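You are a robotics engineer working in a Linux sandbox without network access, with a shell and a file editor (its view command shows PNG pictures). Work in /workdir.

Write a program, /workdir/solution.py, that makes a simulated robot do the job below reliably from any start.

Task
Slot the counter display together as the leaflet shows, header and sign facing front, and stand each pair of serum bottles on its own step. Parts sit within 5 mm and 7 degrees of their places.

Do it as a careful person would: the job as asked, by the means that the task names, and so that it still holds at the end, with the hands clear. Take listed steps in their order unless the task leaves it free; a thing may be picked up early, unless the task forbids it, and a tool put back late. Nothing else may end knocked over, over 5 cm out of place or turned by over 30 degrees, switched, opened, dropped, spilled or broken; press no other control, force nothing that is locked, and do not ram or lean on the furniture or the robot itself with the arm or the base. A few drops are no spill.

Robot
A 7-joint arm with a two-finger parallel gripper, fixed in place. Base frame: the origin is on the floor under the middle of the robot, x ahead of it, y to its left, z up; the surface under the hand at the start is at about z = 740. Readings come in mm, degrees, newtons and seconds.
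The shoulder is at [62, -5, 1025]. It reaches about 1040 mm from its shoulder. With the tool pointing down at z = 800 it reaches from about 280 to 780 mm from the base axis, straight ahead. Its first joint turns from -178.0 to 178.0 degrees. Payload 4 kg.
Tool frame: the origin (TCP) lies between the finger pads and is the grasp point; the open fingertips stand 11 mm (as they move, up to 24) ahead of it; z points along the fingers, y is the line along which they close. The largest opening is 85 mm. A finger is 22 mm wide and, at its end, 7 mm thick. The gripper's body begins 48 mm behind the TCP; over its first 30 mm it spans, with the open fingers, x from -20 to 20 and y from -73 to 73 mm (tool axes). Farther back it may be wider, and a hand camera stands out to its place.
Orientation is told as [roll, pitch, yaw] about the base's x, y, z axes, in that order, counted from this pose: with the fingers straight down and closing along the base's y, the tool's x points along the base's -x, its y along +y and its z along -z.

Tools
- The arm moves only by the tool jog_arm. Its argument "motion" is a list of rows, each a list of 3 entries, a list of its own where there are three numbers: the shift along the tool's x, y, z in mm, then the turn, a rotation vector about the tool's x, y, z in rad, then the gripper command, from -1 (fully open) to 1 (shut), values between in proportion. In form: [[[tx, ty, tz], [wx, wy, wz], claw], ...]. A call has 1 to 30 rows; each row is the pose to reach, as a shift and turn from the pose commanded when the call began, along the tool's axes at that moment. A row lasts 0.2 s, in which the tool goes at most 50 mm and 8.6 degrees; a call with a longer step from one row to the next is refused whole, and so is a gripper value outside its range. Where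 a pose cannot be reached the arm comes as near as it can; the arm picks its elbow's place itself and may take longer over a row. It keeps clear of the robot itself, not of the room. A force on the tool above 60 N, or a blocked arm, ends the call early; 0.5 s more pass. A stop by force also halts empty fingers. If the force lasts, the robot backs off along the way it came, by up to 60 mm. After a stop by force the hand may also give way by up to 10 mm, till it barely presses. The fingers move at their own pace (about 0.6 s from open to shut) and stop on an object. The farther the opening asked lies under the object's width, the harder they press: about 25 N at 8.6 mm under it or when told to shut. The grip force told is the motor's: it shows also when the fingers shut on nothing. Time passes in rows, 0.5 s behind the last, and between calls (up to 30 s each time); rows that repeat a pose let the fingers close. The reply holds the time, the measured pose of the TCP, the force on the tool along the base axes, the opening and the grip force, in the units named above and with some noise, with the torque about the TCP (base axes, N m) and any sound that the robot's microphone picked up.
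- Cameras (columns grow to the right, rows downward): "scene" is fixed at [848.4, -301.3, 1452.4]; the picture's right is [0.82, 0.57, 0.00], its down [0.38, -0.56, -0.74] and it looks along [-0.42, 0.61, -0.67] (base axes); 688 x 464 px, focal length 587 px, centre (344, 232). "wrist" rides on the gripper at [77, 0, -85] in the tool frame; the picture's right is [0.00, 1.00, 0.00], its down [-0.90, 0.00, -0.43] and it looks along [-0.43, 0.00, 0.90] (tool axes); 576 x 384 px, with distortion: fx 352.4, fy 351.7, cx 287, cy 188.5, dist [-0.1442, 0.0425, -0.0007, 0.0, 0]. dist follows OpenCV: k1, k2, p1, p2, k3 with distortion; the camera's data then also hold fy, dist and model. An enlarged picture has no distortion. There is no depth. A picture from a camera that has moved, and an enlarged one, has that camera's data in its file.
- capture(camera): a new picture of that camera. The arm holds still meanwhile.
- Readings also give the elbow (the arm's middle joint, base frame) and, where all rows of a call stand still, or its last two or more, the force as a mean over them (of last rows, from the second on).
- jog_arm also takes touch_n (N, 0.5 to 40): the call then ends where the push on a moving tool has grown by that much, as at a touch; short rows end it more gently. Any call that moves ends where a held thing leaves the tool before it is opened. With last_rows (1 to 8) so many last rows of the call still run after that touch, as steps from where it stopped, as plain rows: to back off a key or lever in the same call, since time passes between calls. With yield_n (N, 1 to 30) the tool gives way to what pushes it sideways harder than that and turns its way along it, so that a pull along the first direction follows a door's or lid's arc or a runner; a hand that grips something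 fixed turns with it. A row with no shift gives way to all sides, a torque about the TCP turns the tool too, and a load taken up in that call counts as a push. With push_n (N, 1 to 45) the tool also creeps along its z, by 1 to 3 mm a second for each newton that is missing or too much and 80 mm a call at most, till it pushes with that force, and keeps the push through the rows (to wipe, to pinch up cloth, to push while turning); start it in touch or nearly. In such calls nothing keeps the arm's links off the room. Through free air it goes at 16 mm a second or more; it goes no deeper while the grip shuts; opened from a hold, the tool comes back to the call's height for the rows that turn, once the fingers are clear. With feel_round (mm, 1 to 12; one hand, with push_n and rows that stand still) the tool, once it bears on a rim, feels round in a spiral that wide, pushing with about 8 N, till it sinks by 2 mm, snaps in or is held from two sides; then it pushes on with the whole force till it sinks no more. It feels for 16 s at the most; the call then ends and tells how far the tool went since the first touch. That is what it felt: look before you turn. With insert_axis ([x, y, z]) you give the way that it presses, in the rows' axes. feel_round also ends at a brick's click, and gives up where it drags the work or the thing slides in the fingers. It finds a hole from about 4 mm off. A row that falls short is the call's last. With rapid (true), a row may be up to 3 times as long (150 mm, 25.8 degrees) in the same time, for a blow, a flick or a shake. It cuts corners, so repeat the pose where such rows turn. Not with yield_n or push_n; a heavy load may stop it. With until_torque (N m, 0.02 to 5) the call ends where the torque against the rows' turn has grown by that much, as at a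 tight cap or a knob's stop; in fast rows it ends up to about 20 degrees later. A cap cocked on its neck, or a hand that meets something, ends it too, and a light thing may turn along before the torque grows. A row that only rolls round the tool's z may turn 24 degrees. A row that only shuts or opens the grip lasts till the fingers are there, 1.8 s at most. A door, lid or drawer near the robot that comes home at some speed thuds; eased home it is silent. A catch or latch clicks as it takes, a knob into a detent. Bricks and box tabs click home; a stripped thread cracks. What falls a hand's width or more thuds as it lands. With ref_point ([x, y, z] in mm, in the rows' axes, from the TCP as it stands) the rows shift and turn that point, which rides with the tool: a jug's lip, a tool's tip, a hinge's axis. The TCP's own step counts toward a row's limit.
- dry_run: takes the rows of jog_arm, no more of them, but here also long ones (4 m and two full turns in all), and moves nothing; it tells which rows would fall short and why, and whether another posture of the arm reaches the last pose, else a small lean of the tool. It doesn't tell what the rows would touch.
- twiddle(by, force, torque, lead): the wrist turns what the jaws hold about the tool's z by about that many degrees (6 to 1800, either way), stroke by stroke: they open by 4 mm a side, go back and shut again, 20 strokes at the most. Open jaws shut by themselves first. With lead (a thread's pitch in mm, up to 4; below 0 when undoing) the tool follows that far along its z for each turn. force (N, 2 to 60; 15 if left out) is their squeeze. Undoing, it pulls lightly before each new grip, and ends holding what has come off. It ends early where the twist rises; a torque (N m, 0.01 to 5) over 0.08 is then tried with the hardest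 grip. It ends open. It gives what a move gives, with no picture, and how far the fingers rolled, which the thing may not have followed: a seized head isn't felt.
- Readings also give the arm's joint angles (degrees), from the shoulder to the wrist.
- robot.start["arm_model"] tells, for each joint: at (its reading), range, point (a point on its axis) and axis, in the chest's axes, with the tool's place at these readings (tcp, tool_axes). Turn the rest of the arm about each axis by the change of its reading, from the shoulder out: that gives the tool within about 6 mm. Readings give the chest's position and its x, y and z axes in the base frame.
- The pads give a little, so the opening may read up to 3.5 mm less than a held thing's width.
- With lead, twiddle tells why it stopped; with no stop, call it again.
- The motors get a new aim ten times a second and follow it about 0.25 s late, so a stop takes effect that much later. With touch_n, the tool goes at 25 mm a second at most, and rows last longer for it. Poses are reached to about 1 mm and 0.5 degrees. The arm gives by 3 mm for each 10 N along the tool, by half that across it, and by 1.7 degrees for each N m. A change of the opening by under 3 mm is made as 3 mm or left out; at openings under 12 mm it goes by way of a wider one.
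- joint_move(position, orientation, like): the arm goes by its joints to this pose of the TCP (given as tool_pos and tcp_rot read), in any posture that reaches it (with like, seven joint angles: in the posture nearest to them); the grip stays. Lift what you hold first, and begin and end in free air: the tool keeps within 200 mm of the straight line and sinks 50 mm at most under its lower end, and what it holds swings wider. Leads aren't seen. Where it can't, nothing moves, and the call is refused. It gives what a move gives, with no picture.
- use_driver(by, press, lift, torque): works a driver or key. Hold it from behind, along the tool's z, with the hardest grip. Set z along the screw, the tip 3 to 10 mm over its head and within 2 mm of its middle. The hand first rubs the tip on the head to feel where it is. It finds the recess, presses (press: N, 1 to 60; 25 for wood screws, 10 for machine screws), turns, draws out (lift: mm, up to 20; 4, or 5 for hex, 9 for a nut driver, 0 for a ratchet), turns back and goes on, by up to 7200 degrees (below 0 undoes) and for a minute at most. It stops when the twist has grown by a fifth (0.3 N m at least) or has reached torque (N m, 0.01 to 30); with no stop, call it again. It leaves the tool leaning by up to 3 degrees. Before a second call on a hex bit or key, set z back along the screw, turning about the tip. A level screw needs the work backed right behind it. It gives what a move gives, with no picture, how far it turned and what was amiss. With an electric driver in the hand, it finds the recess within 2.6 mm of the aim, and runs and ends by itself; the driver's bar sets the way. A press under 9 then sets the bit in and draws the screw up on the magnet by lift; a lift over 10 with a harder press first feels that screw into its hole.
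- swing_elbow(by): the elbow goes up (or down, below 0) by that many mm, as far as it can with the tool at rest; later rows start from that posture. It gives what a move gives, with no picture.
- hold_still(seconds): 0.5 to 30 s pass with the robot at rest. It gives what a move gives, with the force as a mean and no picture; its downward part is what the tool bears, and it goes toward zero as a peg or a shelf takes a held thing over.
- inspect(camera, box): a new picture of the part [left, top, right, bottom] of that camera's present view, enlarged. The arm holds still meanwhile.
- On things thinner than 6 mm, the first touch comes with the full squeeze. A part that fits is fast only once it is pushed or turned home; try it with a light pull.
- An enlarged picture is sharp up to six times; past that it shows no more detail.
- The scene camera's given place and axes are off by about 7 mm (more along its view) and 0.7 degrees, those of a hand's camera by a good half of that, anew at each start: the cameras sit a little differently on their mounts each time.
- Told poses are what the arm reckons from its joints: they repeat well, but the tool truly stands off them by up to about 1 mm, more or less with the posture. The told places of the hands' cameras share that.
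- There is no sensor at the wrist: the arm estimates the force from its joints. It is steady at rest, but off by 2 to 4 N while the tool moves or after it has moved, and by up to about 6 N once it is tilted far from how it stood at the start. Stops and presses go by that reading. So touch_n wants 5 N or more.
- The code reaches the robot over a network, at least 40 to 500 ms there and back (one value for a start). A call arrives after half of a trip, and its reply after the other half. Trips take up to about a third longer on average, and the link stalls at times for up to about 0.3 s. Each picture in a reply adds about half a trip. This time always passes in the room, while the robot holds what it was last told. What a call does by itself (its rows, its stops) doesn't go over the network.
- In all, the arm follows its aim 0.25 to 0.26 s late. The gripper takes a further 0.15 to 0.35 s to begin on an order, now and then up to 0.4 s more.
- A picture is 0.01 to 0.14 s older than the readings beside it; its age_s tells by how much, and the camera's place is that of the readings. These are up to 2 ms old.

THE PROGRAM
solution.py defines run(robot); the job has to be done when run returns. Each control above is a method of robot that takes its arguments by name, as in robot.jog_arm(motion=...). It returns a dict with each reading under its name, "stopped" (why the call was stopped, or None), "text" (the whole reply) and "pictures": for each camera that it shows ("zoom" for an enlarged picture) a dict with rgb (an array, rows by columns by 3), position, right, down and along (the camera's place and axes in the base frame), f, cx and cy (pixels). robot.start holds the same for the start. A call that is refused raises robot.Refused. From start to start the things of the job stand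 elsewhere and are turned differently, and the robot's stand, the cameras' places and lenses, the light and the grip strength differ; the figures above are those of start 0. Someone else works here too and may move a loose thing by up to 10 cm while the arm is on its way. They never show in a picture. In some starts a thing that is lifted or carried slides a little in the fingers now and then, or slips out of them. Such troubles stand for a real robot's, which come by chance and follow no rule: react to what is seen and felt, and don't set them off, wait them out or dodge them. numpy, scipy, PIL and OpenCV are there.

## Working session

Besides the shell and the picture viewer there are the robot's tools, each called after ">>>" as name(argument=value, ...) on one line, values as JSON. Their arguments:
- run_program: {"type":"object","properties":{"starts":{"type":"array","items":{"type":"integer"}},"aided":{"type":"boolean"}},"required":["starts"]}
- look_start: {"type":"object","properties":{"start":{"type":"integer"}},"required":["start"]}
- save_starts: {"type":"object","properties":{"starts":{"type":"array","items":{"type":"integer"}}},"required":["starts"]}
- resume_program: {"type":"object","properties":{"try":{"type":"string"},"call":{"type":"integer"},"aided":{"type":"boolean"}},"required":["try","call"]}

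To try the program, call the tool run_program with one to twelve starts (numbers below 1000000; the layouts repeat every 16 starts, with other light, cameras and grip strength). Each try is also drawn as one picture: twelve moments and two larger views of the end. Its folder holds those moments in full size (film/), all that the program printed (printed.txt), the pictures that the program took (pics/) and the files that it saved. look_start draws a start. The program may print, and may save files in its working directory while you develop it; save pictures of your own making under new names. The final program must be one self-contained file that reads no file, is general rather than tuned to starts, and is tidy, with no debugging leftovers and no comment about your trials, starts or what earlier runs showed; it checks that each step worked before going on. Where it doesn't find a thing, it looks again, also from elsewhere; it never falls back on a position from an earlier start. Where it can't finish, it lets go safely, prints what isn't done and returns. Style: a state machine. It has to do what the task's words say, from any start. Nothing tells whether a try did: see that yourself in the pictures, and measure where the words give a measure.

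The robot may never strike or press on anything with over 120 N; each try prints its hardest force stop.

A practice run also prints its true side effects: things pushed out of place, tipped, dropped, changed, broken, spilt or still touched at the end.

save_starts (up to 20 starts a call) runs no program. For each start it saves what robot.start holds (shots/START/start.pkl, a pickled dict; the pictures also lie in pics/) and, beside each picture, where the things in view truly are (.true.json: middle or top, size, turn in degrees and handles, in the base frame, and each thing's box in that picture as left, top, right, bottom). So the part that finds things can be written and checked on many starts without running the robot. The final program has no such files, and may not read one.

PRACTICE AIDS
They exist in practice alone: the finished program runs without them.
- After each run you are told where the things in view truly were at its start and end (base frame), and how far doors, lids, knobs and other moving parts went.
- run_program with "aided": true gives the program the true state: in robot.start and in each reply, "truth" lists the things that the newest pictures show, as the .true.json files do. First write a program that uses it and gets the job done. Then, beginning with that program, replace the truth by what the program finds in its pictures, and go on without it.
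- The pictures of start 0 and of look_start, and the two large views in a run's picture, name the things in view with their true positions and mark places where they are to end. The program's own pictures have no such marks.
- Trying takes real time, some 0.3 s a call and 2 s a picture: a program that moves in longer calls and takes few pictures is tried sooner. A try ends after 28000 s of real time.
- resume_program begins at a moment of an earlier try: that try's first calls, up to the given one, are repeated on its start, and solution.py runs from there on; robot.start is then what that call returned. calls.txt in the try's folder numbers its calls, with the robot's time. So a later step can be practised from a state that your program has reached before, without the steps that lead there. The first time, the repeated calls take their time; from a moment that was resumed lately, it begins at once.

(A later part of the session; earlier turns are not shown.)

```bash
cd /workdir && cat src/e_plan.py src/c_arm.py
```

```text
from d_bench import *


# ------------------------------------------------------------------ grasps and routes

MARGIN = 25.0       # the room that the hand and its load keep on their way
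STAND_OFF = 50.0    # how far back the hand stops to look before it grasps
HOVER = 22.0        # how far over its place a part is held for the last look
SKIM = 5.0          # from how high the fingertips feel their way down beside a flat part
STAGING = 2.0       # the cost of setting a part down and taking it anew


@dataclass(eq=False)
class Grasp:
    pose: np.ndarray        # the tool in the part's frame
    width: float            # what it holds
    opening: float          # how wide the fingers come in
    release: float          # how wide they let go
    cost: float
    skims: bool = False     # whether the fingertips have to reach down to what the part lies on
    sure: bool = True       # whether the part can be measured well enough in it to be seated


@lru_cache(maxsize=None)
def hand_points(opening):
    return hand_solids(opening).surface(9)


def pinches(point, closing, way, tilts, openings, cost=0.0, beyond=0.0, skims=False):
    """Grasps whose pads end at or beyond a point, tilted about the line along which they close."""
    attitude = np.eye(4)
    attitude[:3, :3] = np.array([np.cross(closing, way), closing, way]).T
    back = shift(0, 0, beyond - tip_reach(openings[0]))
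    return [Grasp(shift(point) @ attitude @ turn(Y, tilt) @ flip @ back, *openings, cost, skims)
            for tilt in tilts for flip in (UPRIGHT, HALF_TURN)]


def edge_pinches(shape, point, closing, openings, cost):
    """Grasps across the edges of a plate, from either face and at any slant."""
    grasps = []
    for way in (shape.normal, -shape.normal):
        for tilt in range(-60, 61, 15):
            corner = 11 * abs(np.sin(np.radians(tilt)))
            for past, skims in ((-1.0, True), (5.0, False)):
                tips = point + way * (shape.thickness / 2 + past - corner)
                grasps += pinches(tips, closing, way, [tilt], openings, cost + skims, skims=skims)
    return grasps


@lru_cache(maxsize=None)
def usual_grasps(shape):
    """Grasps from above for a part that stands upright."""
    tilts = range(-45, 46, 5)
    if shape is SIDE:
        return pinches((0, 36, 4), X, -Z, range(-20, 21, 4), (6, 30, 17))
    if shape is STEP:
        return [grasp for x in (0, 25, 50) for grasp in
                pinches((x, 0, -6.5), Y, -Z, tilts[1::2], (44, 62, 55), 0.02 * x)]
    if shape is HEADER:
        return [grasp for x in range(-60, 61, 15) for grasp in
                pinches((x, 0, header_top(x) - 50), Y, -Z, tilts, (6, 34, 44), 0.01 * abs(x))]
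    if shape is SIGN:
        return [grasp for z in (4, 8, 11) for grasp in
                pinches((0, 0, z), Y, -Z, range(-20, 21, 10), (4, 16, 15), 0.3 * (z - 4))]
    return pinches((0, 0, 3), Y, -Z, (0, 5, 10, 20), (26, 44, 37))


@lru_cache(maxsize=None)
def all_grasps(shape):
    """The usual grasps, and those for a part that has fallen."""
    all_round, grasps = range(0, 360, 15), []
    if shape is SIDE:
        for y, z in ((30, 0), (70, 20), (65, -50), (0, -50), (-65, -50)):
            grasps += pinches((0, y, z), X, -Z, all_round, (6, 24, 17), 1.5, 8)
        grasps += edge_pinches(SIDE, np.array([0, 79.5, 56]), Y, (25, 39, 37), 2)
        grasps += edge_pinches(SIDE, np.array([0, 53, 25]), Y, (78, 85, 85), 3)
        grasps += edge_pinches(SIDE, np.array([0, -62, -48.5]), Z, (55, 69, 67), 3)
    elif shape is STEP:
        for x in (0, 45, 78):
            grasps += pinches((x, 0, 0), Y, -Z, all_round, (44, 60, 55), 1 + 0.01 * x, 5)
        for x, y in product((0, 45), (-19, 19)):
            grasps += pinches((x, y, 0), Z, -Y, all_round, (30, 46, 42), 2, 14)
    elif shape is HEADER:
        for x, z in product((-75, 0, 75), (-25, 15)):
            grasps += pinches((x, 0, z), Y, -Z, all_round, (6, 24, 20), 1.5, 8)
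    elif shape is SIGN:
        for x, z in product((-22, 0, 22), (-7, 7)):
            grasps += pinches((x, 0, z), Y, -Z, all_round, (4, 16, 15), 2, 4)
        for z in (-9, 9):
            grasps += edge_pinches(SIGN, Z * z, X, (80, 85, 85), 3)
        for x in (-22, 22):
            grasps += edge_pinches(SIGN, X * x, Z, (42, 56, 54), 2)
    else:
        for z, tilt in product((0, -10), range(35, 136, 10)):
            cos, sin = np.cos(np.radians(tilt)), np.sin(np.radians(tilt))
            across = pinches((0, 0, z - 10 * cos), Y, -Z, [tilt], (26, 42, 37), 1, (7.5 - 11 * abs(cos)) / sin)
            grasps += [replace(grasp, sure=False) for grasp in across]
    hands = {grasp.opening: hand_solids(grasp.opening) for grasp in grasps}
    return usual_grasps(shape) + [grasp for grasp in grasps
                                  if hands[grasp.opening].at(grasp.pose).clearance(shape.points) > 1.5]


# The planner's rounds: the grasps, how often the part may be taken anew, and the cost that ends the search.
SEARCH_ORDER = [(usual_grasps, 0, 9), (usual_grasps, 1, 14), (all_grasps, 0, 10), (all_grasps, 1, 19),
                (all_grasps, 4, np.inf)]


@dataclass
class Plan:
    part: Body
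    grasp: Grasp
    source: Spot        # where the part rests, as the twin pose that the grasp refers to
    target: Spot        # where it is to go, likewise
    cost: float


class Planner:
    """Chooses grasps and collision-free ways within the arm's reach."""

    def __init__(self, arm):
        self.arm = arm
        self.mishaps = []       # poses that the tool failed to reach or to grasp at

    def held_over(self, spot, grasp, height):
        """The tool's pose with the part lifted out of a spot, leaning as the reach demands; and the lean."""
        T = shift(Z * height) @ spot.pose @ grasp.pose
        across = unit(T[:3, 1] * [1, 1, 0])
        facing = across @ self.arm.outward(place(T))
        pivot = place(spot.pose) + Z * spot.mouth - across * np.sign(facing) * (grasp.width / 2 - 3)
        return self.arm.lean(T, pivot, np.cross(Z, across) if abs(facing) > 0.6 else None)

    def before(self, T):
        """The pose from which the hand goes straight in to T."""
        return self.arm.lean(T @ shift(0, 0, -STAND_OFF), apply(T, (0, 0, 10)))[0]

    def room(self, T, grasp, opening, obstacles):
        """The room round the hand and the wrist at a grasp and on the way to it."""
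        points, wrist = hand_points(opening), self.arm.wrist(T)
        room = obstacles.clearance(apply(T, points))
        if grasp.skims and room > -1:
            room = obstacles.clearance(apply(shift(Z * SKIM) @ T, points))
        if room > 0:
            forearm = wrist - self.arm.forearm(wrist) * np.array([[0], [90], [180]])
            room = min(room, obstacles.clearance(apply(self.before(T), points)),
                       obstacles.distances(forearm).min() - 75)
        return room

    def access(self, spot, grasp, opening, obstacles):
        """The cheapest way to hold a part in a spot with this grasp: (cost, twin spot)."""
        options = []
        for twin in spot.shape.twins:
            T = spot.pose @ twin @ grasp.pose
            if T[2, 2] < 0.1 and (abs(T[2, 1]) < 0.3 or not spot.shape.round):
                way, tilt = replace(spot, pose=spot.pose @ twin), angle(T[:3, 2], -Z)
                top, lean = self.held_over(way, grasp, spot.depth)
                cramped = norm((self.arm.wrist(top) - self.arm.shoulder)[:2]) < 0.39 * self.arm.span
                if lean <= spot.lean and self.arm.at_ease(top) and not cramped:
                    failures = sum(norm(place(T) - place(pose)) < 80 and norm(offset(T, pose)[3:]) < 18
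                                   for pose in self.mishaps)
                    options.append((4 * lean / spot.lean + 0.1 * lean + 0.015 * tilt + 0.0005 * tilt ** 2
                                    + abs(self.arm.roll(T)) / 100 + 1.5 * failures ** 2, way))
        best = np.inf, None
        for cost, way in sorted(options, key=lambda option: option[0]):
            if cost < best[0]:
                room = self.room(self.held_over(way, grasp, 0)[0], grasp, opening, obstacles)
                cost += 0.1 * max(9 - room, 0) ** 2
                if room > 0.5 and cost < best[0]:
                    best = cost, way
        return best

    def plan(self, bench, part, seat, held=None, direct=True):
        """The next move of a part toward a seat, if need be to a spot where it can be taken anew.

        With direct off, the part is only to be set down out of the way. Returns None if that can't be done.
        """
        obstacles, goal = bench.obstacles([part]), bench.goal(seat)
        source = None if held else bench.spot_of(part)

        @lru_cache(maxsize=None)
        def access(spot, grasp):
            if spot is goal and not grasp.sure:
                return np.inf, None
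            return self.access(spot, grasp, grasp.release if spot is goal else grasp.opening, obstacles)

        @lru_cache(maxsize=None)
        def stages_for(family):
            return [stage for stage in bench.stages(part, self.arm.shoulder, family is all_grasps)
                    if direct or held or norm(place(stage.pose) - place(part.pose)) > 100]

        def onward_costs(stages, grasps, regrasps):
            """What it costs to bring the part to the seat by way of each stage; legs to stages count half."""
            grasps = [grasp for grasp in grasps if regrasps > 1 or access(goal, grasp)[1]]
            holds = np.array([[access(stage, grasp)[0] + grasp.cost / 2 for grasp in grasps] for stage in stages])
            seating = np.array([access(goal, grasp)[0] + grasp.cost / 2 for grasp in grasps])
            stops = STAGING + np.array([stage.risk for stage in stages])
            costs = stops + (holds + seating).min(1, initial=np.inf)
            for _ in range(regrasps - 1):
                holding = (holds / 2 + costs[:, None]).min(0)
                costs = np.minimum(costs, stops + (holds / 2 + holding).min(1))
            return costs if direct else np.minimum(costs, 60 + stops)

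        best = Plan(part, held, source, goal, np.inf)
        for family, regrasps, enough in SEARCH_ORDER:
            grasps = family(part.shape)
            picks = {held: (0, None)} if held else {grasp: access(source, grasp) for grasp in grasps}
            picks = {grasp: pick for grasp, pick in picks.items() if pick[0] < np.inf}
            stages = stages_for(family) if picks and regrasps else []
            targets = [(goal, 1, 0)] if direct else []
            if stages:
                targets += zip(stages, [0.5] * len(stages), onward_costs(stages, grasps, regrasps))
            targets.sort(key=lambda target: target[2])
            for (target, share, onward), (grasp, (pick, start)) in product(targets, picks.items()):
                if (grasp.cost + pick) * share + onward < best.cost:
                    put, end = access(target, grasp)
                    cost = (grasp.cost + pick + put) * share + onward
                    if cost < best.cost:
                        best = Plan(part, grasp, start, end, cost)
            if best.cost < enough:
                return best
        return None

    def route(self, goal, points, obstacles):
        """Poses to a goal that keep the points (in the tool frame) clear, and the room at each."""
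        start = self.arm.pose
        ends = [obstacles.clearance(apply(T, points)) for T in (start, goal)]
        extremes = points[::len(points) // 60]
        high = max(place(start)[2], place(goal)[2])
        best = np.inf, None, None
        for midway, rise, inward in product((0.5, 0, 1), (0, 20, 40, 65, 90, 120, 160, 200, 260), (0, 70, 140)):
            cost = rise + inward + 100 * (midway != 0.5)
            if cost < best[0]:
                corners = [np.r_[place(T)[:2], high + rise] for T in (start, goal)]
                middle = np.mean(corners, 0)
                corners.insert(1, middle - self.arm.outward(middle) * inward)
                poses = self.arm.sweep(start, goal, corners, midway)
                rooms = np.array([obstacles.clearance(apply(T, points)) for T in poses])
                swung = np.array([[norm((apply(T, extremes) - apply(end, extremes))[:, :2], axis=1).min()
                                   for T in poses] for end in (start, goal)])
                wanted = np.minimum(MARGIN, (np.array(ends)[:, None] - 1 + 0.4 * swung).min(0))
                cost += 25 * max((wanted - rooms).max(), 0) + 250 * any(not self.arm.at_ease(T) for T in poses[2:])
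                if cost < best[0]:
                    best = cost, poses, rooms
        return best[1:]
from b_vision import *


# ------------------------------------------------------------------ the arm

DOWN = np.diag([-1.0, 1.0, -1.0, 1.0])      # the tool's axes at a reading of [0, 0, 0]
ROW_SHIFT, ROW_TURN = 40.0, 7.5             # the longest rows in free air


class Arm:
    """Moves the tool through poses and keeps the latest readings."""

    def __init__(self, robot):
        self.robot, self.reading = robot, robot.start
        self.claw = -1.0
        model = robot.start["arm_model"]
        joints = np.array(model["point"], float)
        self.shoulder = np.r_[joints[0, :2], joints[1, 2]] + robot.start["chest position"]
        self.upper, self.fore = norm(joints[3] - joints[1]), norm(joints[5] - joints[3])
        self.hand_length = norm(model["tcp"] - joints[5])
        self.span = self.upper + self.fore - 7
        self.ranges = np.array(model["range"], float)

    @property
    def pose(self):
        T = shift(self.reading["tool_pos"])
        T[:3, :3] = Rotation.from_euler("xyz", self.reading["tcp_rot"], degrees=True).as_matrix()
        return T @ DOWN

    @property
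    def width(self):
        return float(self.reading["width"])

    @property
    def solids(self):
        """The hand, the forearm and the upper arm as they stand."""
        elbow = np.array(self.reading["elbow"], float)
        links = [hand_solids(self.width).at(self.pose)]
        for end in (self.shoulder, self.wrist(self.pose)):
            axis = np.cross(Z, end - elbow)
            link = shift((elbow + end) / 2) @ turn(unit(axis), angle(Z, end - elbow))
            links.append(Solids(link, (55, 55, norm(end - elbow) / 2 + 40), 55))
        return Solids.join(links)

    @property
    def strained(self):
        """Whether a joint stands at an end of its range."""
        return np.abs(self.ranges.T - self.reading["joint angles"]).min() < 3

    def wrist(self, T):
        return place(T) - T[:3, 2] * self.hand_length

    def stretch(self, T):
        return norm(self.wrist(T) - self.shoulder)

    def outward(self, point):
        return unit((point - self.shoulder) * [1, 1, 0])

    def forearm(self, wrist):
        """The way from the elbow to the wrist, with the elbow up."""
        distance = np.clip(norm(wrist - self.shoulder), 0.3 * self.span, self.span)
        cosine = (distance ** 2 + self.fore ** 2 - self.upper ** 2) / (2 * distance * self.fore)
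        ray = unit(wrist - self.shoulder)
        return ray * cosine + unit(ray * ray[2] - Z) * np.sqrt(1 - cosine ** 2)

    def forearm_axes(self, wrist):
        """The forearm's way, and the ways across it to its right and to its upper side."""
        forearm, right = self.forearm(wrist), np.cross(self.outward(wrist), Z)
        return forearm, right, np.cross(right, forearm)

    def unrolled(self, point, fingers):
        """The tool's pose at a point with its fingers along a way, when the wrist is bent but not wound."""
        forearm, _, over = self.forearm_axes(point - fingers * self.hand_length)
        x = over - (forearm + fingers) * (fingers @ over) / (1 + forearm @ fingers)
        T = shift(point)
        T[:3, :3] = np.array([x, np.cross(fingers, x), fingers]).T
        return T

    def roll(self, T):
        """How far the hand is wound, from -180 to 180; it can't pass from one end to the other."""
        return heading(T[:3, 0] @ self.unrolled(place(T), T[:3, 2])[:3, :3])

    def at_ease(self, T):
        """Whether the elbow and the wrist keep well within their ranges at a pose."""
        forearm, right, over = self.forearm_axes(self.wrist(T))
        fingers, roll = T[:3, 2], self.roll(T)
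        bend, sideways = angle(forearm, fingers), heading([-fingers @ over, -fingers @ right])
        if bend > 20 and abs(sideways) < 100:
            free = bend < 113 and abs(roll) < 170 and abs(roll - sideways) < 158
        else:
            free = bend < 45 and abs(roll) < 100
        return free and 0.38 * self.span < self.stretch(T) <= self.span + 1

    def lean(self, T, pivot=None, axis=None, slack=0.0):
        """Leans a pose about an axis till it is within reach; returns it and the angle."""
        if self.stretch(T) <= self.span - slack:
            return T, 0.0
        pivot = place(T) if pivot is None else pivot
        toward = np.cross(self.outward(place(T)), Z)
        axis = toward if axis is None else axis * (1 if axis @ toward > 0 else -1)
        angles = np.arange(0, 70, 0.25)
        turns = Rotation.from_rotvec(angles[:, None] * axis, degrees=True)
        within = norm(turns.apply(self.wrist(T) - pivot) + pivot - self.shoulder, axis=1) <= self.span - slack
        if not within.any():
            return T, np.inf
        return turned_about(pivot, axis, angles[within.argmax()]) @ T, angles[within.argmax()]

    def sweep(self, start, end, corners, midway):
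        """Poses by way of three corners that turn from start to end without winding the wrist up.

        midway is the share of the turn that is done at the middle corner.
        """
        knots = np.array([place(start), *corners, place(end)])
        shares = np.array([0, 0, midway, 1, 1])
        rolls = self.roll(start), self.roll(end)
        turning = max(abs(rolls[1] - rolls[0]) / 7, angle(start[:3, 2], end[:3, 2]) / 5)
        counts = np.maximum(norm(np.diff(knots, axis=0), axis=1) / 15, np.diff(shares) * turning)
        marks = np.r_[0, np.cumsum(counts + 1e-6)]
        poses = []
        for mark in np.linspace(0, marks[-1], int(marks[-1]) + 2)[1:-1]:
            share = np.interp(mark, marks, shares)
            point = np.array([np.interp(mark, marks, knot) for knot in knots.T])
            fingers = unit(start[:3, 2] * (1 - share) + end[:3, 2] * share - Z * 1e-3)
            T = self.unrolled(point, fingers) @ turn(Z, np.interp(share, (0, 1), rolls))
            poses.append(self.lean(T, slack=min(mark, marks[-1] - mark, 6))[0])
        return poses + [end]

    def follow(self, poses, speed=1.0, rest=0, **options):
        """Moves through the poses, each at a share of the full speed; False if the arm was stopped."""
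        poses = [self.pose, *poses]
        changes = np.array([offset(a, b) for a, b in zip(poses, poses[1:])])
        spans = np.maximum(norm(changes[:, :3], axis=1) / ROW_SHIFT, norm(changes[:, 3:], axis=1) / ROW_TURN)
        clock = np.r_[0, np.cumsum(spans / speed + 1e-6)]
        rows = []
        for moment in np.linspace(0, clock[-1], int(clock[-1]) + 2)[1:]:
            k = min(np.searchsorted(clock, moment), len(changes)) - 1
            rows.append(poses[k] @ twist(changes[k] * (moment - clock[k]) / (clock[k + 1] - clock[k])))
        rows += rows[-1:] * rest
        for first in range(0, len(rows), 30):
            steps = [offset(self.pose, T) for T in rows[first:first + 30]]
            motion = [[s[:3].tolist(), np.radians(s[3:]).tolist(), self.claw] for s in steps]
            self.reading = self.robot.jog_arm(motion=motion, **options)
            miss = offset(self.pose, rows[first:first + 30][-1])
            if self.reading["stopped"] or norm(miss[:3]) > 9 or norm(miss[3:]) > 4:
                return False
        return True

    def unwind(self, T):
        """Goes through free air to a pose, in the elbow-up posture that the plans count on."""
        like = [heading(self.outward(self.wrist(T))), 20, 0, 85, 0, 75, -self.roll(T)]
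        angles = Rotation.from_matrix((T @ DOWN)[:3, :3]).as_euler("xyz", degrees=True)
        self.reading = self.robot.joint_move(position=place(T).tolist(), orientation=angles.tolist(),
                                             like=[float(joint) for joint in like])

    def raise_elbow(self):
        wrist = self.wrist(self.pose)
        if self.reading["elbow"][2] < (wrist - self.forearm(wrist) * self.fore)[2] - 30:
            self.reading = self.robot.swing_elbow(by=200)

    def settle(self, T):
        """Takes up what a move fell short of its end."""
        for _ in range(3):
            miss = offset(self.pose, T)
            if norm(miss[:3]) < 0.25 and norm(miss[3:]) < 0.15 or not self.follow([T], 0.3):
                break

    def grip(self, opening):
        self.claw = float(np.clip(1 - opening / 42.5, -1, 1))
        self.follow([self.pose], rest=3)


class Eyes:
    """Takes pictures with both cameras."""

    def __init__(self, arm):
        self.arm = arm
        self.cameras = {"scene": Camera(), "wrist": Camera(on_hand=True)}
        self.first = {name: self.view(arm.reading["pictures"][name], name) for name in self.cameras}
        for view in self.first.values():
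            view.camera.balance(view.brightest(), BRIGHTEST_RGB)
        self.mount = inv(arm.pose) @ self.first["wrist"].told

    def view(self, picture, camera):
        return View(picture, self.cameras[camera], self.arm.solids)

    def look(self, camera):
        return self.view(self.arm.robot.capture(camera=camera)["pictures"][camera], camera)

    def zoom(self, points):
        """An enlarged picture from the scene camera round these points."""
        whole = self.first["scene"]
        size = np.array([whole.width, whole.height])
        at = whole.project(points)
        half = size / 2 * np.clip(((np.ptp(at, axis=0) + 16) / size).max(), 1 / 6, 0.9)
        middle = np.clip((at.min(0) + at.max(0)) / 2, half, size - half)
        box = [int(round(edge)) for edge in (*(middle - half), *(middle + half))]
        return self.view(self.arm.robot.inspect(camera="scene", box=box)["pictures"]["zoom"], "scene")

    def facing(self, point, attitude, distance):
        """The tool's pose, turned like attitude, from which its camera looks at a point."""
        T = attitude.copy()
        sight = (T @ self.mount @ turn(X, 8))[:3, 2]
        T[:3, 3] = point - sight * distance - T[:3, :3] @ place(self.mount)
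        return T
```

```bash
cd /workdir && cat src/b_vision.py
```

```text
from a_geometry import *


# ------------------------------------------------------------------ pictures

# Per colour: middle and spread of log(R/G) and of log(B/G), and the least log brightness.
PALETTE = np.array([(0.14, 0.08, -0.25, 0.10, 3.8),     # kraft
                    (0.11, 0.11, -0.15, 0.13, 3.3),     # cut edge
                    (-0.62, 0.27, 0.01, 0.14, 3.0),     # teal
                    (0.00, 0.07, -0.01, 0.08, 4.1),     # white
                    (0.95, 0.35, -0.12, 0.30, 3.2),     # red
                    (0.40, 0.15, 0.11, 0.09, 3.5),      # pink
                    (0.21, 0.12, 0.44, 0.20, 3.3),      # purple
                    (0.16, 0.14, -0.88, 0.36, 3.3)],    # yellow
                   np.float32)


def tint(rgb):
    logs = np.log(rgb + np.float32(8))
    return logs[..., 0] - logs[..., 1], logs[..., 2] - logs[..., 1], logs.mean(-1)


def likeness(tints, colour):
    """How well pixels match a colour of the palette, from 0 to 1."""
    red, blue, light = tints
    red0, red_spread, blue0, blue_spread, darkest = np.moveaxis(PALETTE[colour], -1, 0)
    apart = ((red - red0) / red_spread) ** 2 + ((blue - blue0) / blue_spread) ** 2
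    return np.clip((light - darkest) * 4 + 0.5, 0, 1) / (1 + (apart / 1.6) ** 3)


PLINTH_RGB, BRIGHTEST_RGB = (147, 127, 97), (165, 165, 160)


class Camera:
    """What has been learnt about one camera: the error of its mount and its colour cast."""

    def __init__(self, on_hand=False):
        self.on_hand = on_hand
        self.correction = np.eye(4)
        self.gains = np.ones(3, np.float32)

    def balance(self, rgb, standard):
        """Sets the gains so that pixels like these come out in the standard colour."""
        self.gains = (np.array(standard) / np.maximum(np.median(rgb, axis=0), 1)).astype(np.float32)


class View:
    """One picture with its camera, and the hand as it stood when the picture was taken."""

    def __init__(self, picture, camera, hand):
        self.camera, self.hand = camera, hand
        self.told = shift(picture["position"])
        left, _, right = np.linalg.svd(np.array([picture[k] for k in ("right", "down", "along")]).T)
        self.told[:3, :3] = left @ right
        self.f, self.fy = picture["f"], picture.get("fy", picture["f"])
        self.cx, self.cy = picture["cx"] - 0.5, picture["cy"] - 0.5
        self.dist = [float(k) for k in picture.get("dist", ())]
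        self.image = cv2.GaussianBlur(np.asarray(picture["rgb"], np.float32), (0, 0), 0.7)
        self.height, self.width = self.image.shape[:2]
        self.mapped = None, None

    @property
    def pose(self):
        return self.told @ self.camera.correction

    @property
    def eye(self):
        return place(self.pose)

    def pixels(self, ahead):
        """Pixel places of points given in the camera's frame; far outside if not in view."""
        depth = np.maximum(ahead[..., 2], 1)
        x, y = ahead[..., 0] / depth, ahead[..., 1] / depth
        if self.dist:
            k1, k2, p1, p2, k3 = self.dist
            r2 = np.minimum(x * x + y * y, 2)
            scale = 1 + r2 * (k1 + r2 * (k2 + r2 * k3))
            x, y = (x * scale + 2 * p1 * x * y + p2 * (r2 + 2 * x * x),
                    y * scale + 2 * p2 * x * y + p1 * (r2 + 2 * y * y))
        u = np.where(ahead[..., 2] > 5, self.cx + self.f * x, -1e3)
        return np.clip(np.stack([u, self.cy + self.fy * y], -1), -1e4, 1e4)

    def project(self, points):
        return self.pixels(apply(inv(self.pose), points))

    def trace(self, ahead, along):
        """Pixel places of edge points, the way out of their faces, and pixels per mm."""
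        at = self.pixels(ahead)
        way = unit(self.pixels(ahead + along * 0.5) - at)
        return at, np.stack([-way[..., 1], way[..., 0]], -1), self.f / np.maximum(ahead[..., 2], 5)

    def holds(self, at, margin=0):
        return ((at[..., 0] > margin) & (at[..., 0] < self.width - 1 - margin)
                & (at[..., 1] > margin) & (at[..., 1] < self.height - 1 - margin))

    def rgb(self, at):
        grid = np.atleast_3d(at).astype(np.float32) if at.ndim == 3 else at[None].astype(np.float32)
        values = cv2.remap(self.image, grid, None, cv2.INTER_LINEAR, borderMode=cv2.BORDER_REPLICATE)
        return values.reshape(*at.shape[:-1], 3) * self.camera.gains

    def brightest(self):
        pixels = self.image[::4, ::4].reshape(-1, 3)
        return pixels[pixels.sum(1) >= np.percentile(pixels.sum(1), 75)]

    @property
    def maps(self):
        """Each colour's likeness over the picture."""
        if self.mapped[0] is not self.camera.gains:
            tints = tint(self.image * self.camera.gains)
            maps = [cv2.GaussianBlur(likeness(tints, c), (0, 0), 1.0) for c in range(len(PALETTE))]
            self.mapped = self.camera.gains, np.array(maps)
        return self.mapped[1]

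    @cached_property
    def clear(self):
        """For each colour, where the picture tells of it: that is where the hand doesn't cover it."""
        return np.tile(self.beside(self.hand), (len(PALETTE), 1, 1))

    def without(self, bodies):
        """The same view, telling nothing of the colours of these bodies where it shows them."""
        view = copy(self)
        view.clear = self.clear.copy()
        for body in bodies:
            view.clear[[body.shape.colour, body.shape.back]] &= self.beside(body.solids)
        return view

    def beside(self, solids):
        covered = np.zeros((self.height, self.width), np.uint8)
        for solid in zip(solids.poses, solids.halves, solids.radii):
            ahead = apply(inv(self.pose), Solids(*solid).surface(12))
            at = self.pixels(ahead[ahead[:, 2] > 25])
            if len(at) > 2:
                cv2.fillConvexPoly(covered, cv2.convexHull(at.astype(np.int32)), 1)
        return covered == 0

    def look_up(self, at, colour):
        """A colour's likeness at pixel places, and whether the picture tells of them."""
        u = np.clip(at[..., 0] + 0.5, 0, self.width - 1).astype(np.intp)
        v = np.clip(at[..., 1] + 0.5, 0, self.height - 1).astype(np.intp)
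        return self.maps[colour, v, u], self.holds(at) & self.clear[colour, v, u]


# ------------------------------------------------------------------ fitting models to edges

RESTING = (20, 20, 0.5, 0.1, 0.1, 20)       # how far a pose may be off: shifts, then turns
ANY_POSE = (20, 20, 20, 20, 20, 20)
NEAR = (3, 2, 1.2, 1.2)                     # how far to look for edges, round by round
FAR = (10, 7, 5, *NEAR)


@dataclass(eq=False)
class Body:
    shape: Shape
    pose: np.ndarray

    @property
    def solids(self):
        return self.shape.solids.at(self.pose)

    @property
    def points(self):
        return apply(self.pose, self.shape.points)


class Play:
    """How far some bodies may be off together, along and about the axes of a frame."""

    def __init__(self, bodies, freedom, frame=None, reach=np.inf):
        self.bodies, self.freedom, self.reach = bodies, freedom, reach
        self.frame = shift(place(bodies[0].pose)) if frame is None else frame


@dataclass
class Fit:
    pose: np.ndarray
    seen: float         # mm of outline that the pictures should show
    support: float      # the share of it that they do show
    least: float = 1.0  # that share among the edges of the direction that shows worst

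    @property
    def merit(self):
        return self.seen * (self.support - 0.33)


def match_edges(shape, pose, view, others, reach):
    """Looks across the model's outline for the picture's edges.

    Returns the points, the change of their miss with their place, the miss in mm,
    its uncertainty, the quality of each match, the length that it stands for and its direction.
    """
    edges = shape.edges
    edges = Edges(edges.table[edges.showing(apply(inv(pose), view.eye))])
    to_camera = inv(view.pose) @ pose
    ahead = apply(to_camera, edges.point)
    at, out, scale = view.trace(ahead, edges.along @ to_camera[:3, :3].T)
    points = apply(pose, edges.point)
    keep = view.holds(at, 5)
    if keep.any():
        sight = points[keep] + unit(view.eye - points[keep]) * 1.5
        keep[keep] = ~(view.hand.hide(view.eye, sight, 0.8) | others.hide(view.eye, sight, 0.3)
                       | shape.solids.at(pose).hide(view.eye, sight, -0.7))
    if not keep.any():
        return None
    edges = Edges(edges.table[keep])
    ahead, at, out, scale, points = ahead[keep], at[keep], out[keep], scale[keep], points[keep]

    spread = np.clip(reach * scale, 2.0, 50)
    steps = np.arange(-np.ceil(spread.max()) - 4, np.ceil(spread.max()) + 4.1, 0.5)
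    line = at[:, None] + steps[:, None] * out[:, None]
    beside = np.stack([out[:, 1], -out[:, 0]], -1)[:, None]
    rgb = (view.rgb(line - beside) + view.rgb(line) + view.rgb(line + beside)) / 3
    change = norm(rgb[:, 8:-4] - rgb[:, 4:-8], axis=-1)
    light = (rgb[:, 8:-4] + rgb[:, 4:-8]).mean(-1) / 2
    # A bottle in the hand is seen at such a slant that its gloss hides its colour.
    glossy = shape.round and view.camera.on_hand and norm(view.eye - place(pose)) < 160
    inside = 1.0 if glossy else likeness(tint(rgb[:, 1:-11]), edges.colour[:, None])
    quality = inside * np.tanh(change / (light + 25) * 4)
    quality[:, 1:-1] *= (change[:, 1:-1] >= change[:, :-2]) & (change[:, 1:-1] > change[:, 2:])
    steps = steps[6:-6]
    quality *= (np.abs(steps) <= spread[:, None]) & view.holds(line[:, 6:-6], 2)
    best = (quality * np.exp(-0.7 * (steps / spread[:, None]) ** 2))[:, 1:-1].argmax(1) + 1
    rows = np.arange(len(best))
    before, peak, after = (change[rows, best + k] for k in (-1, 0, 1))
    fine = np.clip(0.25 * (after - before) / np.maximum(2 * peak - before - after, 1e-3), -0.25, 0.25)
    miss = (steps[best] + fine) / scale

    slope = np.stack([((view.pixels(ahead + axis * 0.2) - at) * out).sum(1) for axis in np.eye(3)], 1)
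    slope = slope / (0.2 * scale[:, None]) @ view.pose[:3, :3].T
    foreshortened = norm(np.cross(edges.along @ pose[:3, :3].T, unit(view.eye - points)), axis=1)
    error = np.hypot(0.2, 0.5 / scale)
    return points, slope, miss, error, quality[rows, best], edges.length * foreshortened, edges.along


def refine(bodies, views, plays, reaches, others=Solids(), cameras=None):
    """Moves models onto the pictures' edges and returns one Fit for each body.

    reaches tells how far to look in each round. cameras maps each camera that is to be
    corrected along with the bodies to its freedom.
    """
    cameras = cameras or {}
    mounts = {camera: camera.correction for camera in cameras}
    block = {camera: len(plays) + k for k, camera in enumerate(cameras)}
    spread = np.concatenate([np.zeros(0), *(play.freedom for play in plays), *cameras.values()])
    prior = 1 / np.maximum(spread, 1e-3) ** 2
    x = np.zeros((len(spread) // 6, 6))

    def pose_of(body):
        pose = body.pose
        for play, change in zip(plays, x):
            if body in play.bodies:
                pose = play.frame @ twist(change) @ inv(play.frame) @ pose
        return pose

    def lever(frame, points, slope):
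        return np.c_[slope @ frame[:3, :3], np.radians(np.cross(points - place(frame), slope)) @ frame[:3, :3]]

    for reach in reaches:
        poses = [pose_of(body) for body in bodies]
        solids = [body.shape.solids.at(pose) for body, pose in zip(bodies, poses)]
        rows, tally = [], np.zeros((len(bodies), 2, 3))
        for k, (body, pose) in enumerate(zip(bodies, poses)):
            rest = Solids.join([others, *solids[:k], *solids[k + 1:]]).near(place(pose), 260)
            within = min([reach] + [play.reach for play in plays if body in play.bodies])
            for view in views:
                found = match_edges(body.shape, pose, view, rest, within)
                if found is None:
                    continue
                points, slope, miss, error, quality, length, along = found
                J = np.zeros((len(miss), *x.shape))
                for n, play in enumerate(plays):
                    if body in play.bodies:
                        J[:, n] = lever(play.frame, points, slope)
                if view.camera in cameras:
                    J[:, block[view.camera]] = -lever(view.pose, points, slope)
                rows.append(np.c_[J.reshape(len(miss), -1), miss, error, quality ** 2 * length / 8])
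                shown = (quality > 0.25) & (np.abs(miss) < 0.5 + 2 * error)
                tally[k] += np.array([length, length * shown]) @ along ** 2
        if not rows:
            break
        rows = np.concatenate(rows)
        J, (miss, error, weight) = rows[:, :-3], rows[:, -3:].T
        step = np.zeros(x.size)
        for width in (reach, reach / 2, reach / 3, reach / 4):
            w = weight / error ** 2 / (1 + ((miss - J @ step) / np.maximum(1.3 * error, width)) ** 2) ** 2
            step = np.linalg.solve(J.T @ (J * w[:, None]) + np.diag(prior), J.T @ (w * miss) - prior * x.ravel())
        x += step.reshape(x.shape)
        for camera, n in block.items():
            camera.correction = mounts[camera] @ twist(x[n])
    return [Fit(pose_of(body), seen.sum(), shown.sum() / max(seen.sum(), 1),
                (shown / np.maximum(seen, 1))[seen >= 0.15 * seen.sum()].min())
            for body, (seen, shown) in zip(bodies, tally)]


def fit_one(shape, pose, views, freedom, others=Solids(), reaches=NEAR, frame=None):
    body = Body(shape, pose)
    return refine([body], views, [Play([body], freedom, frame)], reaches, others)[0]


# ------------------------------------------------------------------ searching for parts

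def colour_scores(shape, poses, views, depth, others=None, stride=1):
    """How well each pose puts the model's colours just inside its outline and not outside."""
    edges = Edges(shape.sparse_edges.table[::stride])
    total = np.zeros(len(poses))
    for view in views:
        shown = np.ones(len(edges.point), bool)
        if others is not None:
            shown = ~others.hide(view.eye, apply(poses[0], edges.point), -1)
        within = np.flatnonzero(view.holds(view.project(poses[:, :3, 3]), -60))
        for batch in np.array_split(within, len(within) // 2000 + 1):
            T = (inv(view.pose) @ poses[batch]).astype(np.float32)
            R, origin = T[:, :3, :3], T[:, :3, 3]
            eyes = -np.einsum("nij,ni->nj", R, origin)
            n, k = np.nonzero(edges.showing(eyes) & shown)
            ahead = np.einsum("nij,nj->ni", R[n], edges.point[k].astype(np.float32)) + origin[n]
            along = np.einsum("nij,nj->ni", R[n], edges.along[k].astype(np.float32))
            at, out, scale = view.trace(ahead, along)
            across = out * np.maximum(scale * depth, 1.5)[:, None]
            inner, known = view.look_up(at - across, edges.colour[k])
            outer, _ = view.look_up(at + across, edges.colour[k])
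            weight = known * edges.length[k]
            if not shape.round:
                weight = weight * np.clip(4 * (unit(eyes[n] - edges.point[k]) * edges.normal[k]).sum(1), 0, 1)
            total[batch] += np.bincount(n, (inner * (1.3 - outer) - 0.45) * weight, len(T))
    return total


def climb(shape, pose, views, spread, others=None, rounds=6):
    """Improves a pose's colour score by trying ever smaller random changes."""
    random = np.random.default_rng(0)
    best = pose[None]
    for k in range(rounds):
        change = random.normal(size=(160, 6)) * spread * 0.68 ** k
        change[:len(best)] = 0
        poses = best[np.arange(len(change)) % len(best)]
        poses[:, :3, :3] = Rotation.from_rotvec(change[:, 3:], degrees=True).as_matrix() @ poses[:, :3, :3]
        poses[:, :3, 3] += change[:, :3]
        scores = colour_scores(shape, poses, views, max(shape.band * 0.8 ** k, 1.5), others)
        best = poses[np.argsort(-scores)[:6]]
    return best[0]


def colour_at(points, views, colour):
    """How plainly the pictures show a colour at each point."""
    shown, known = np.swapaxes([view.look_up(view.project(points), colour) for view in views], 0, 1)
    return (shown * known).sum(0) / (known.sum(0) + 0.5)


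def spread_out(turns, middles):
    poses = np.tile(turns, (len(middles), 1, 1))
    poses[:, :3, 3] += np.repeat(middles, len(turns), 0)
    return poses


def resting_poses(shape, views, spots, rest=UPRIGHT):
    """Poses in one way of lying, at those spots of a top where the part's colour stands out."""
    heights = apply(rest, shape.points)[:, 2]
    middles = spots - Z * heights.min()
    probes = middles + Z * (heights.max() if shape in (PLINTH, STEP) else 0)
    colour = shape.back if rest[2, 1] > 0.9 else shape.colour
    near = (X, -X, Y, -Y, Z, -Z) if shape in (SIGN, HEADER) else (np.zeros(3),)
    strength = np.max([colour_at(probes + step * 10, views, colour) for step in near], 0)
    if colour == WHITE:
        ring = [turn(Z, yaw)[:3, 0] * 30 for yaw in range(0, 360, 45)]
        strength -= np.min([colour_at(probes + step, views, colour) for step in ring], 0)
    order = np.argsort(-strength)[:2500 if colour == WHITE else 900]
    turns = np.array([turn(Z, yaw) @ rest for yaw in range(5, shape.headings(rest), 10)])
    return spread_out(turns, middles[order[strength[order] > 0.12]])


def loose_poses(shape, views, space, spacing, colour):
    """Poses in every attitude round the blobs of one of the part's colours in a grid of points."""
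    size = np.ptp(shape.points, axis=0).max() / spacing
    points = space.reshape(-1, 3)
    strength = colour_at(points, views, colour).reshape(space.shape[:3]) ** 2
    blobs = gaussian_filter(strength, size / 10) - 0.8 * gaussian_filter(strength, (size / 3, size / 3, 0))
    turns = np.tile(np.eye(4), (150 if shape.round else 700, 1, 1))
    turns[:, :3, :3] = Rotation.random(len(turns), 0).as_matrix()
    turns[:, :3, 3] = -turns[:, :3, :3] @ shape.points.mean(0)
    return spread_out(turns, points[np.argsort(-blobs.ravel())[:160]])


def search(shape, views, poses, others=Solids(), tilts=False, seeds=4, wanted=1):
    """Finds parts from rough poses; returns Fits, the likeliest first.

    It ends when the wanted number show plainly, or when that many seeds have been tried.
    """
    if len(others.poses) and len(poses):
        middles, index = np.unique(poses[:, :3, 3].round(), axis=0, return_inverse=True)
        free = np.concatenate([others.distances(some).min(0) > 0.5 for some in np.array_split(middles, 20)])
        poses = poses[free[index.ravel()]]
    if not len(poses):
        return []
    poses = poses[np.argsort(-colour_scores(shape, poses, views, shape.band, stride=5))[:5000]]
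    scores = colour_scores(shape, poses, views, shape.band)
    fits = []
    while len(fits) < seeds and wanted and scores.max() > -np.inf:
        seed = poses[scores.argmax()]
        alike = np.einsum("nij,ij->n", poses[:, :3, :3], seed[:3, :3]) > 2.6
        scores[alike & (norm(poses[:, :3, 3] - place(seed), axis=1) < 25)] = -np.inf
        pose = climb(shape, seed, views, (6, 6, 6, 7, 7, 7) if tilts else (5, 5, 0, 0, 0, 6), others)
        freedom = ANY_POSE if tilts else RESTING
        fit = fit_one(shape, pose, views, freedom, others, (4, *NEAR))
        rivals = [fit_one(shape, fit.pose @ change, views, freedom, others) for change in shape.lookalikes]
        fit = max([fit, *rivals], key=lambda fit: fit.support * (fit.seen > 50))
        solids = shape.solids.at(fit.pose)
        if fit.support > shape.proof + 0.2 and fit.least > shape.proof and others.clearance(solids.poses[:, :3, 3]) > 0:
            scores[solids.distances(poses[:, :3, 3]).min(0) < 10] = -np.inf
            others, wanted = Solids.join([others, solids]), wanted - 1
        fits.append(fit)
    return sorted(fits, key=lambda fit: -fit.merit)
```

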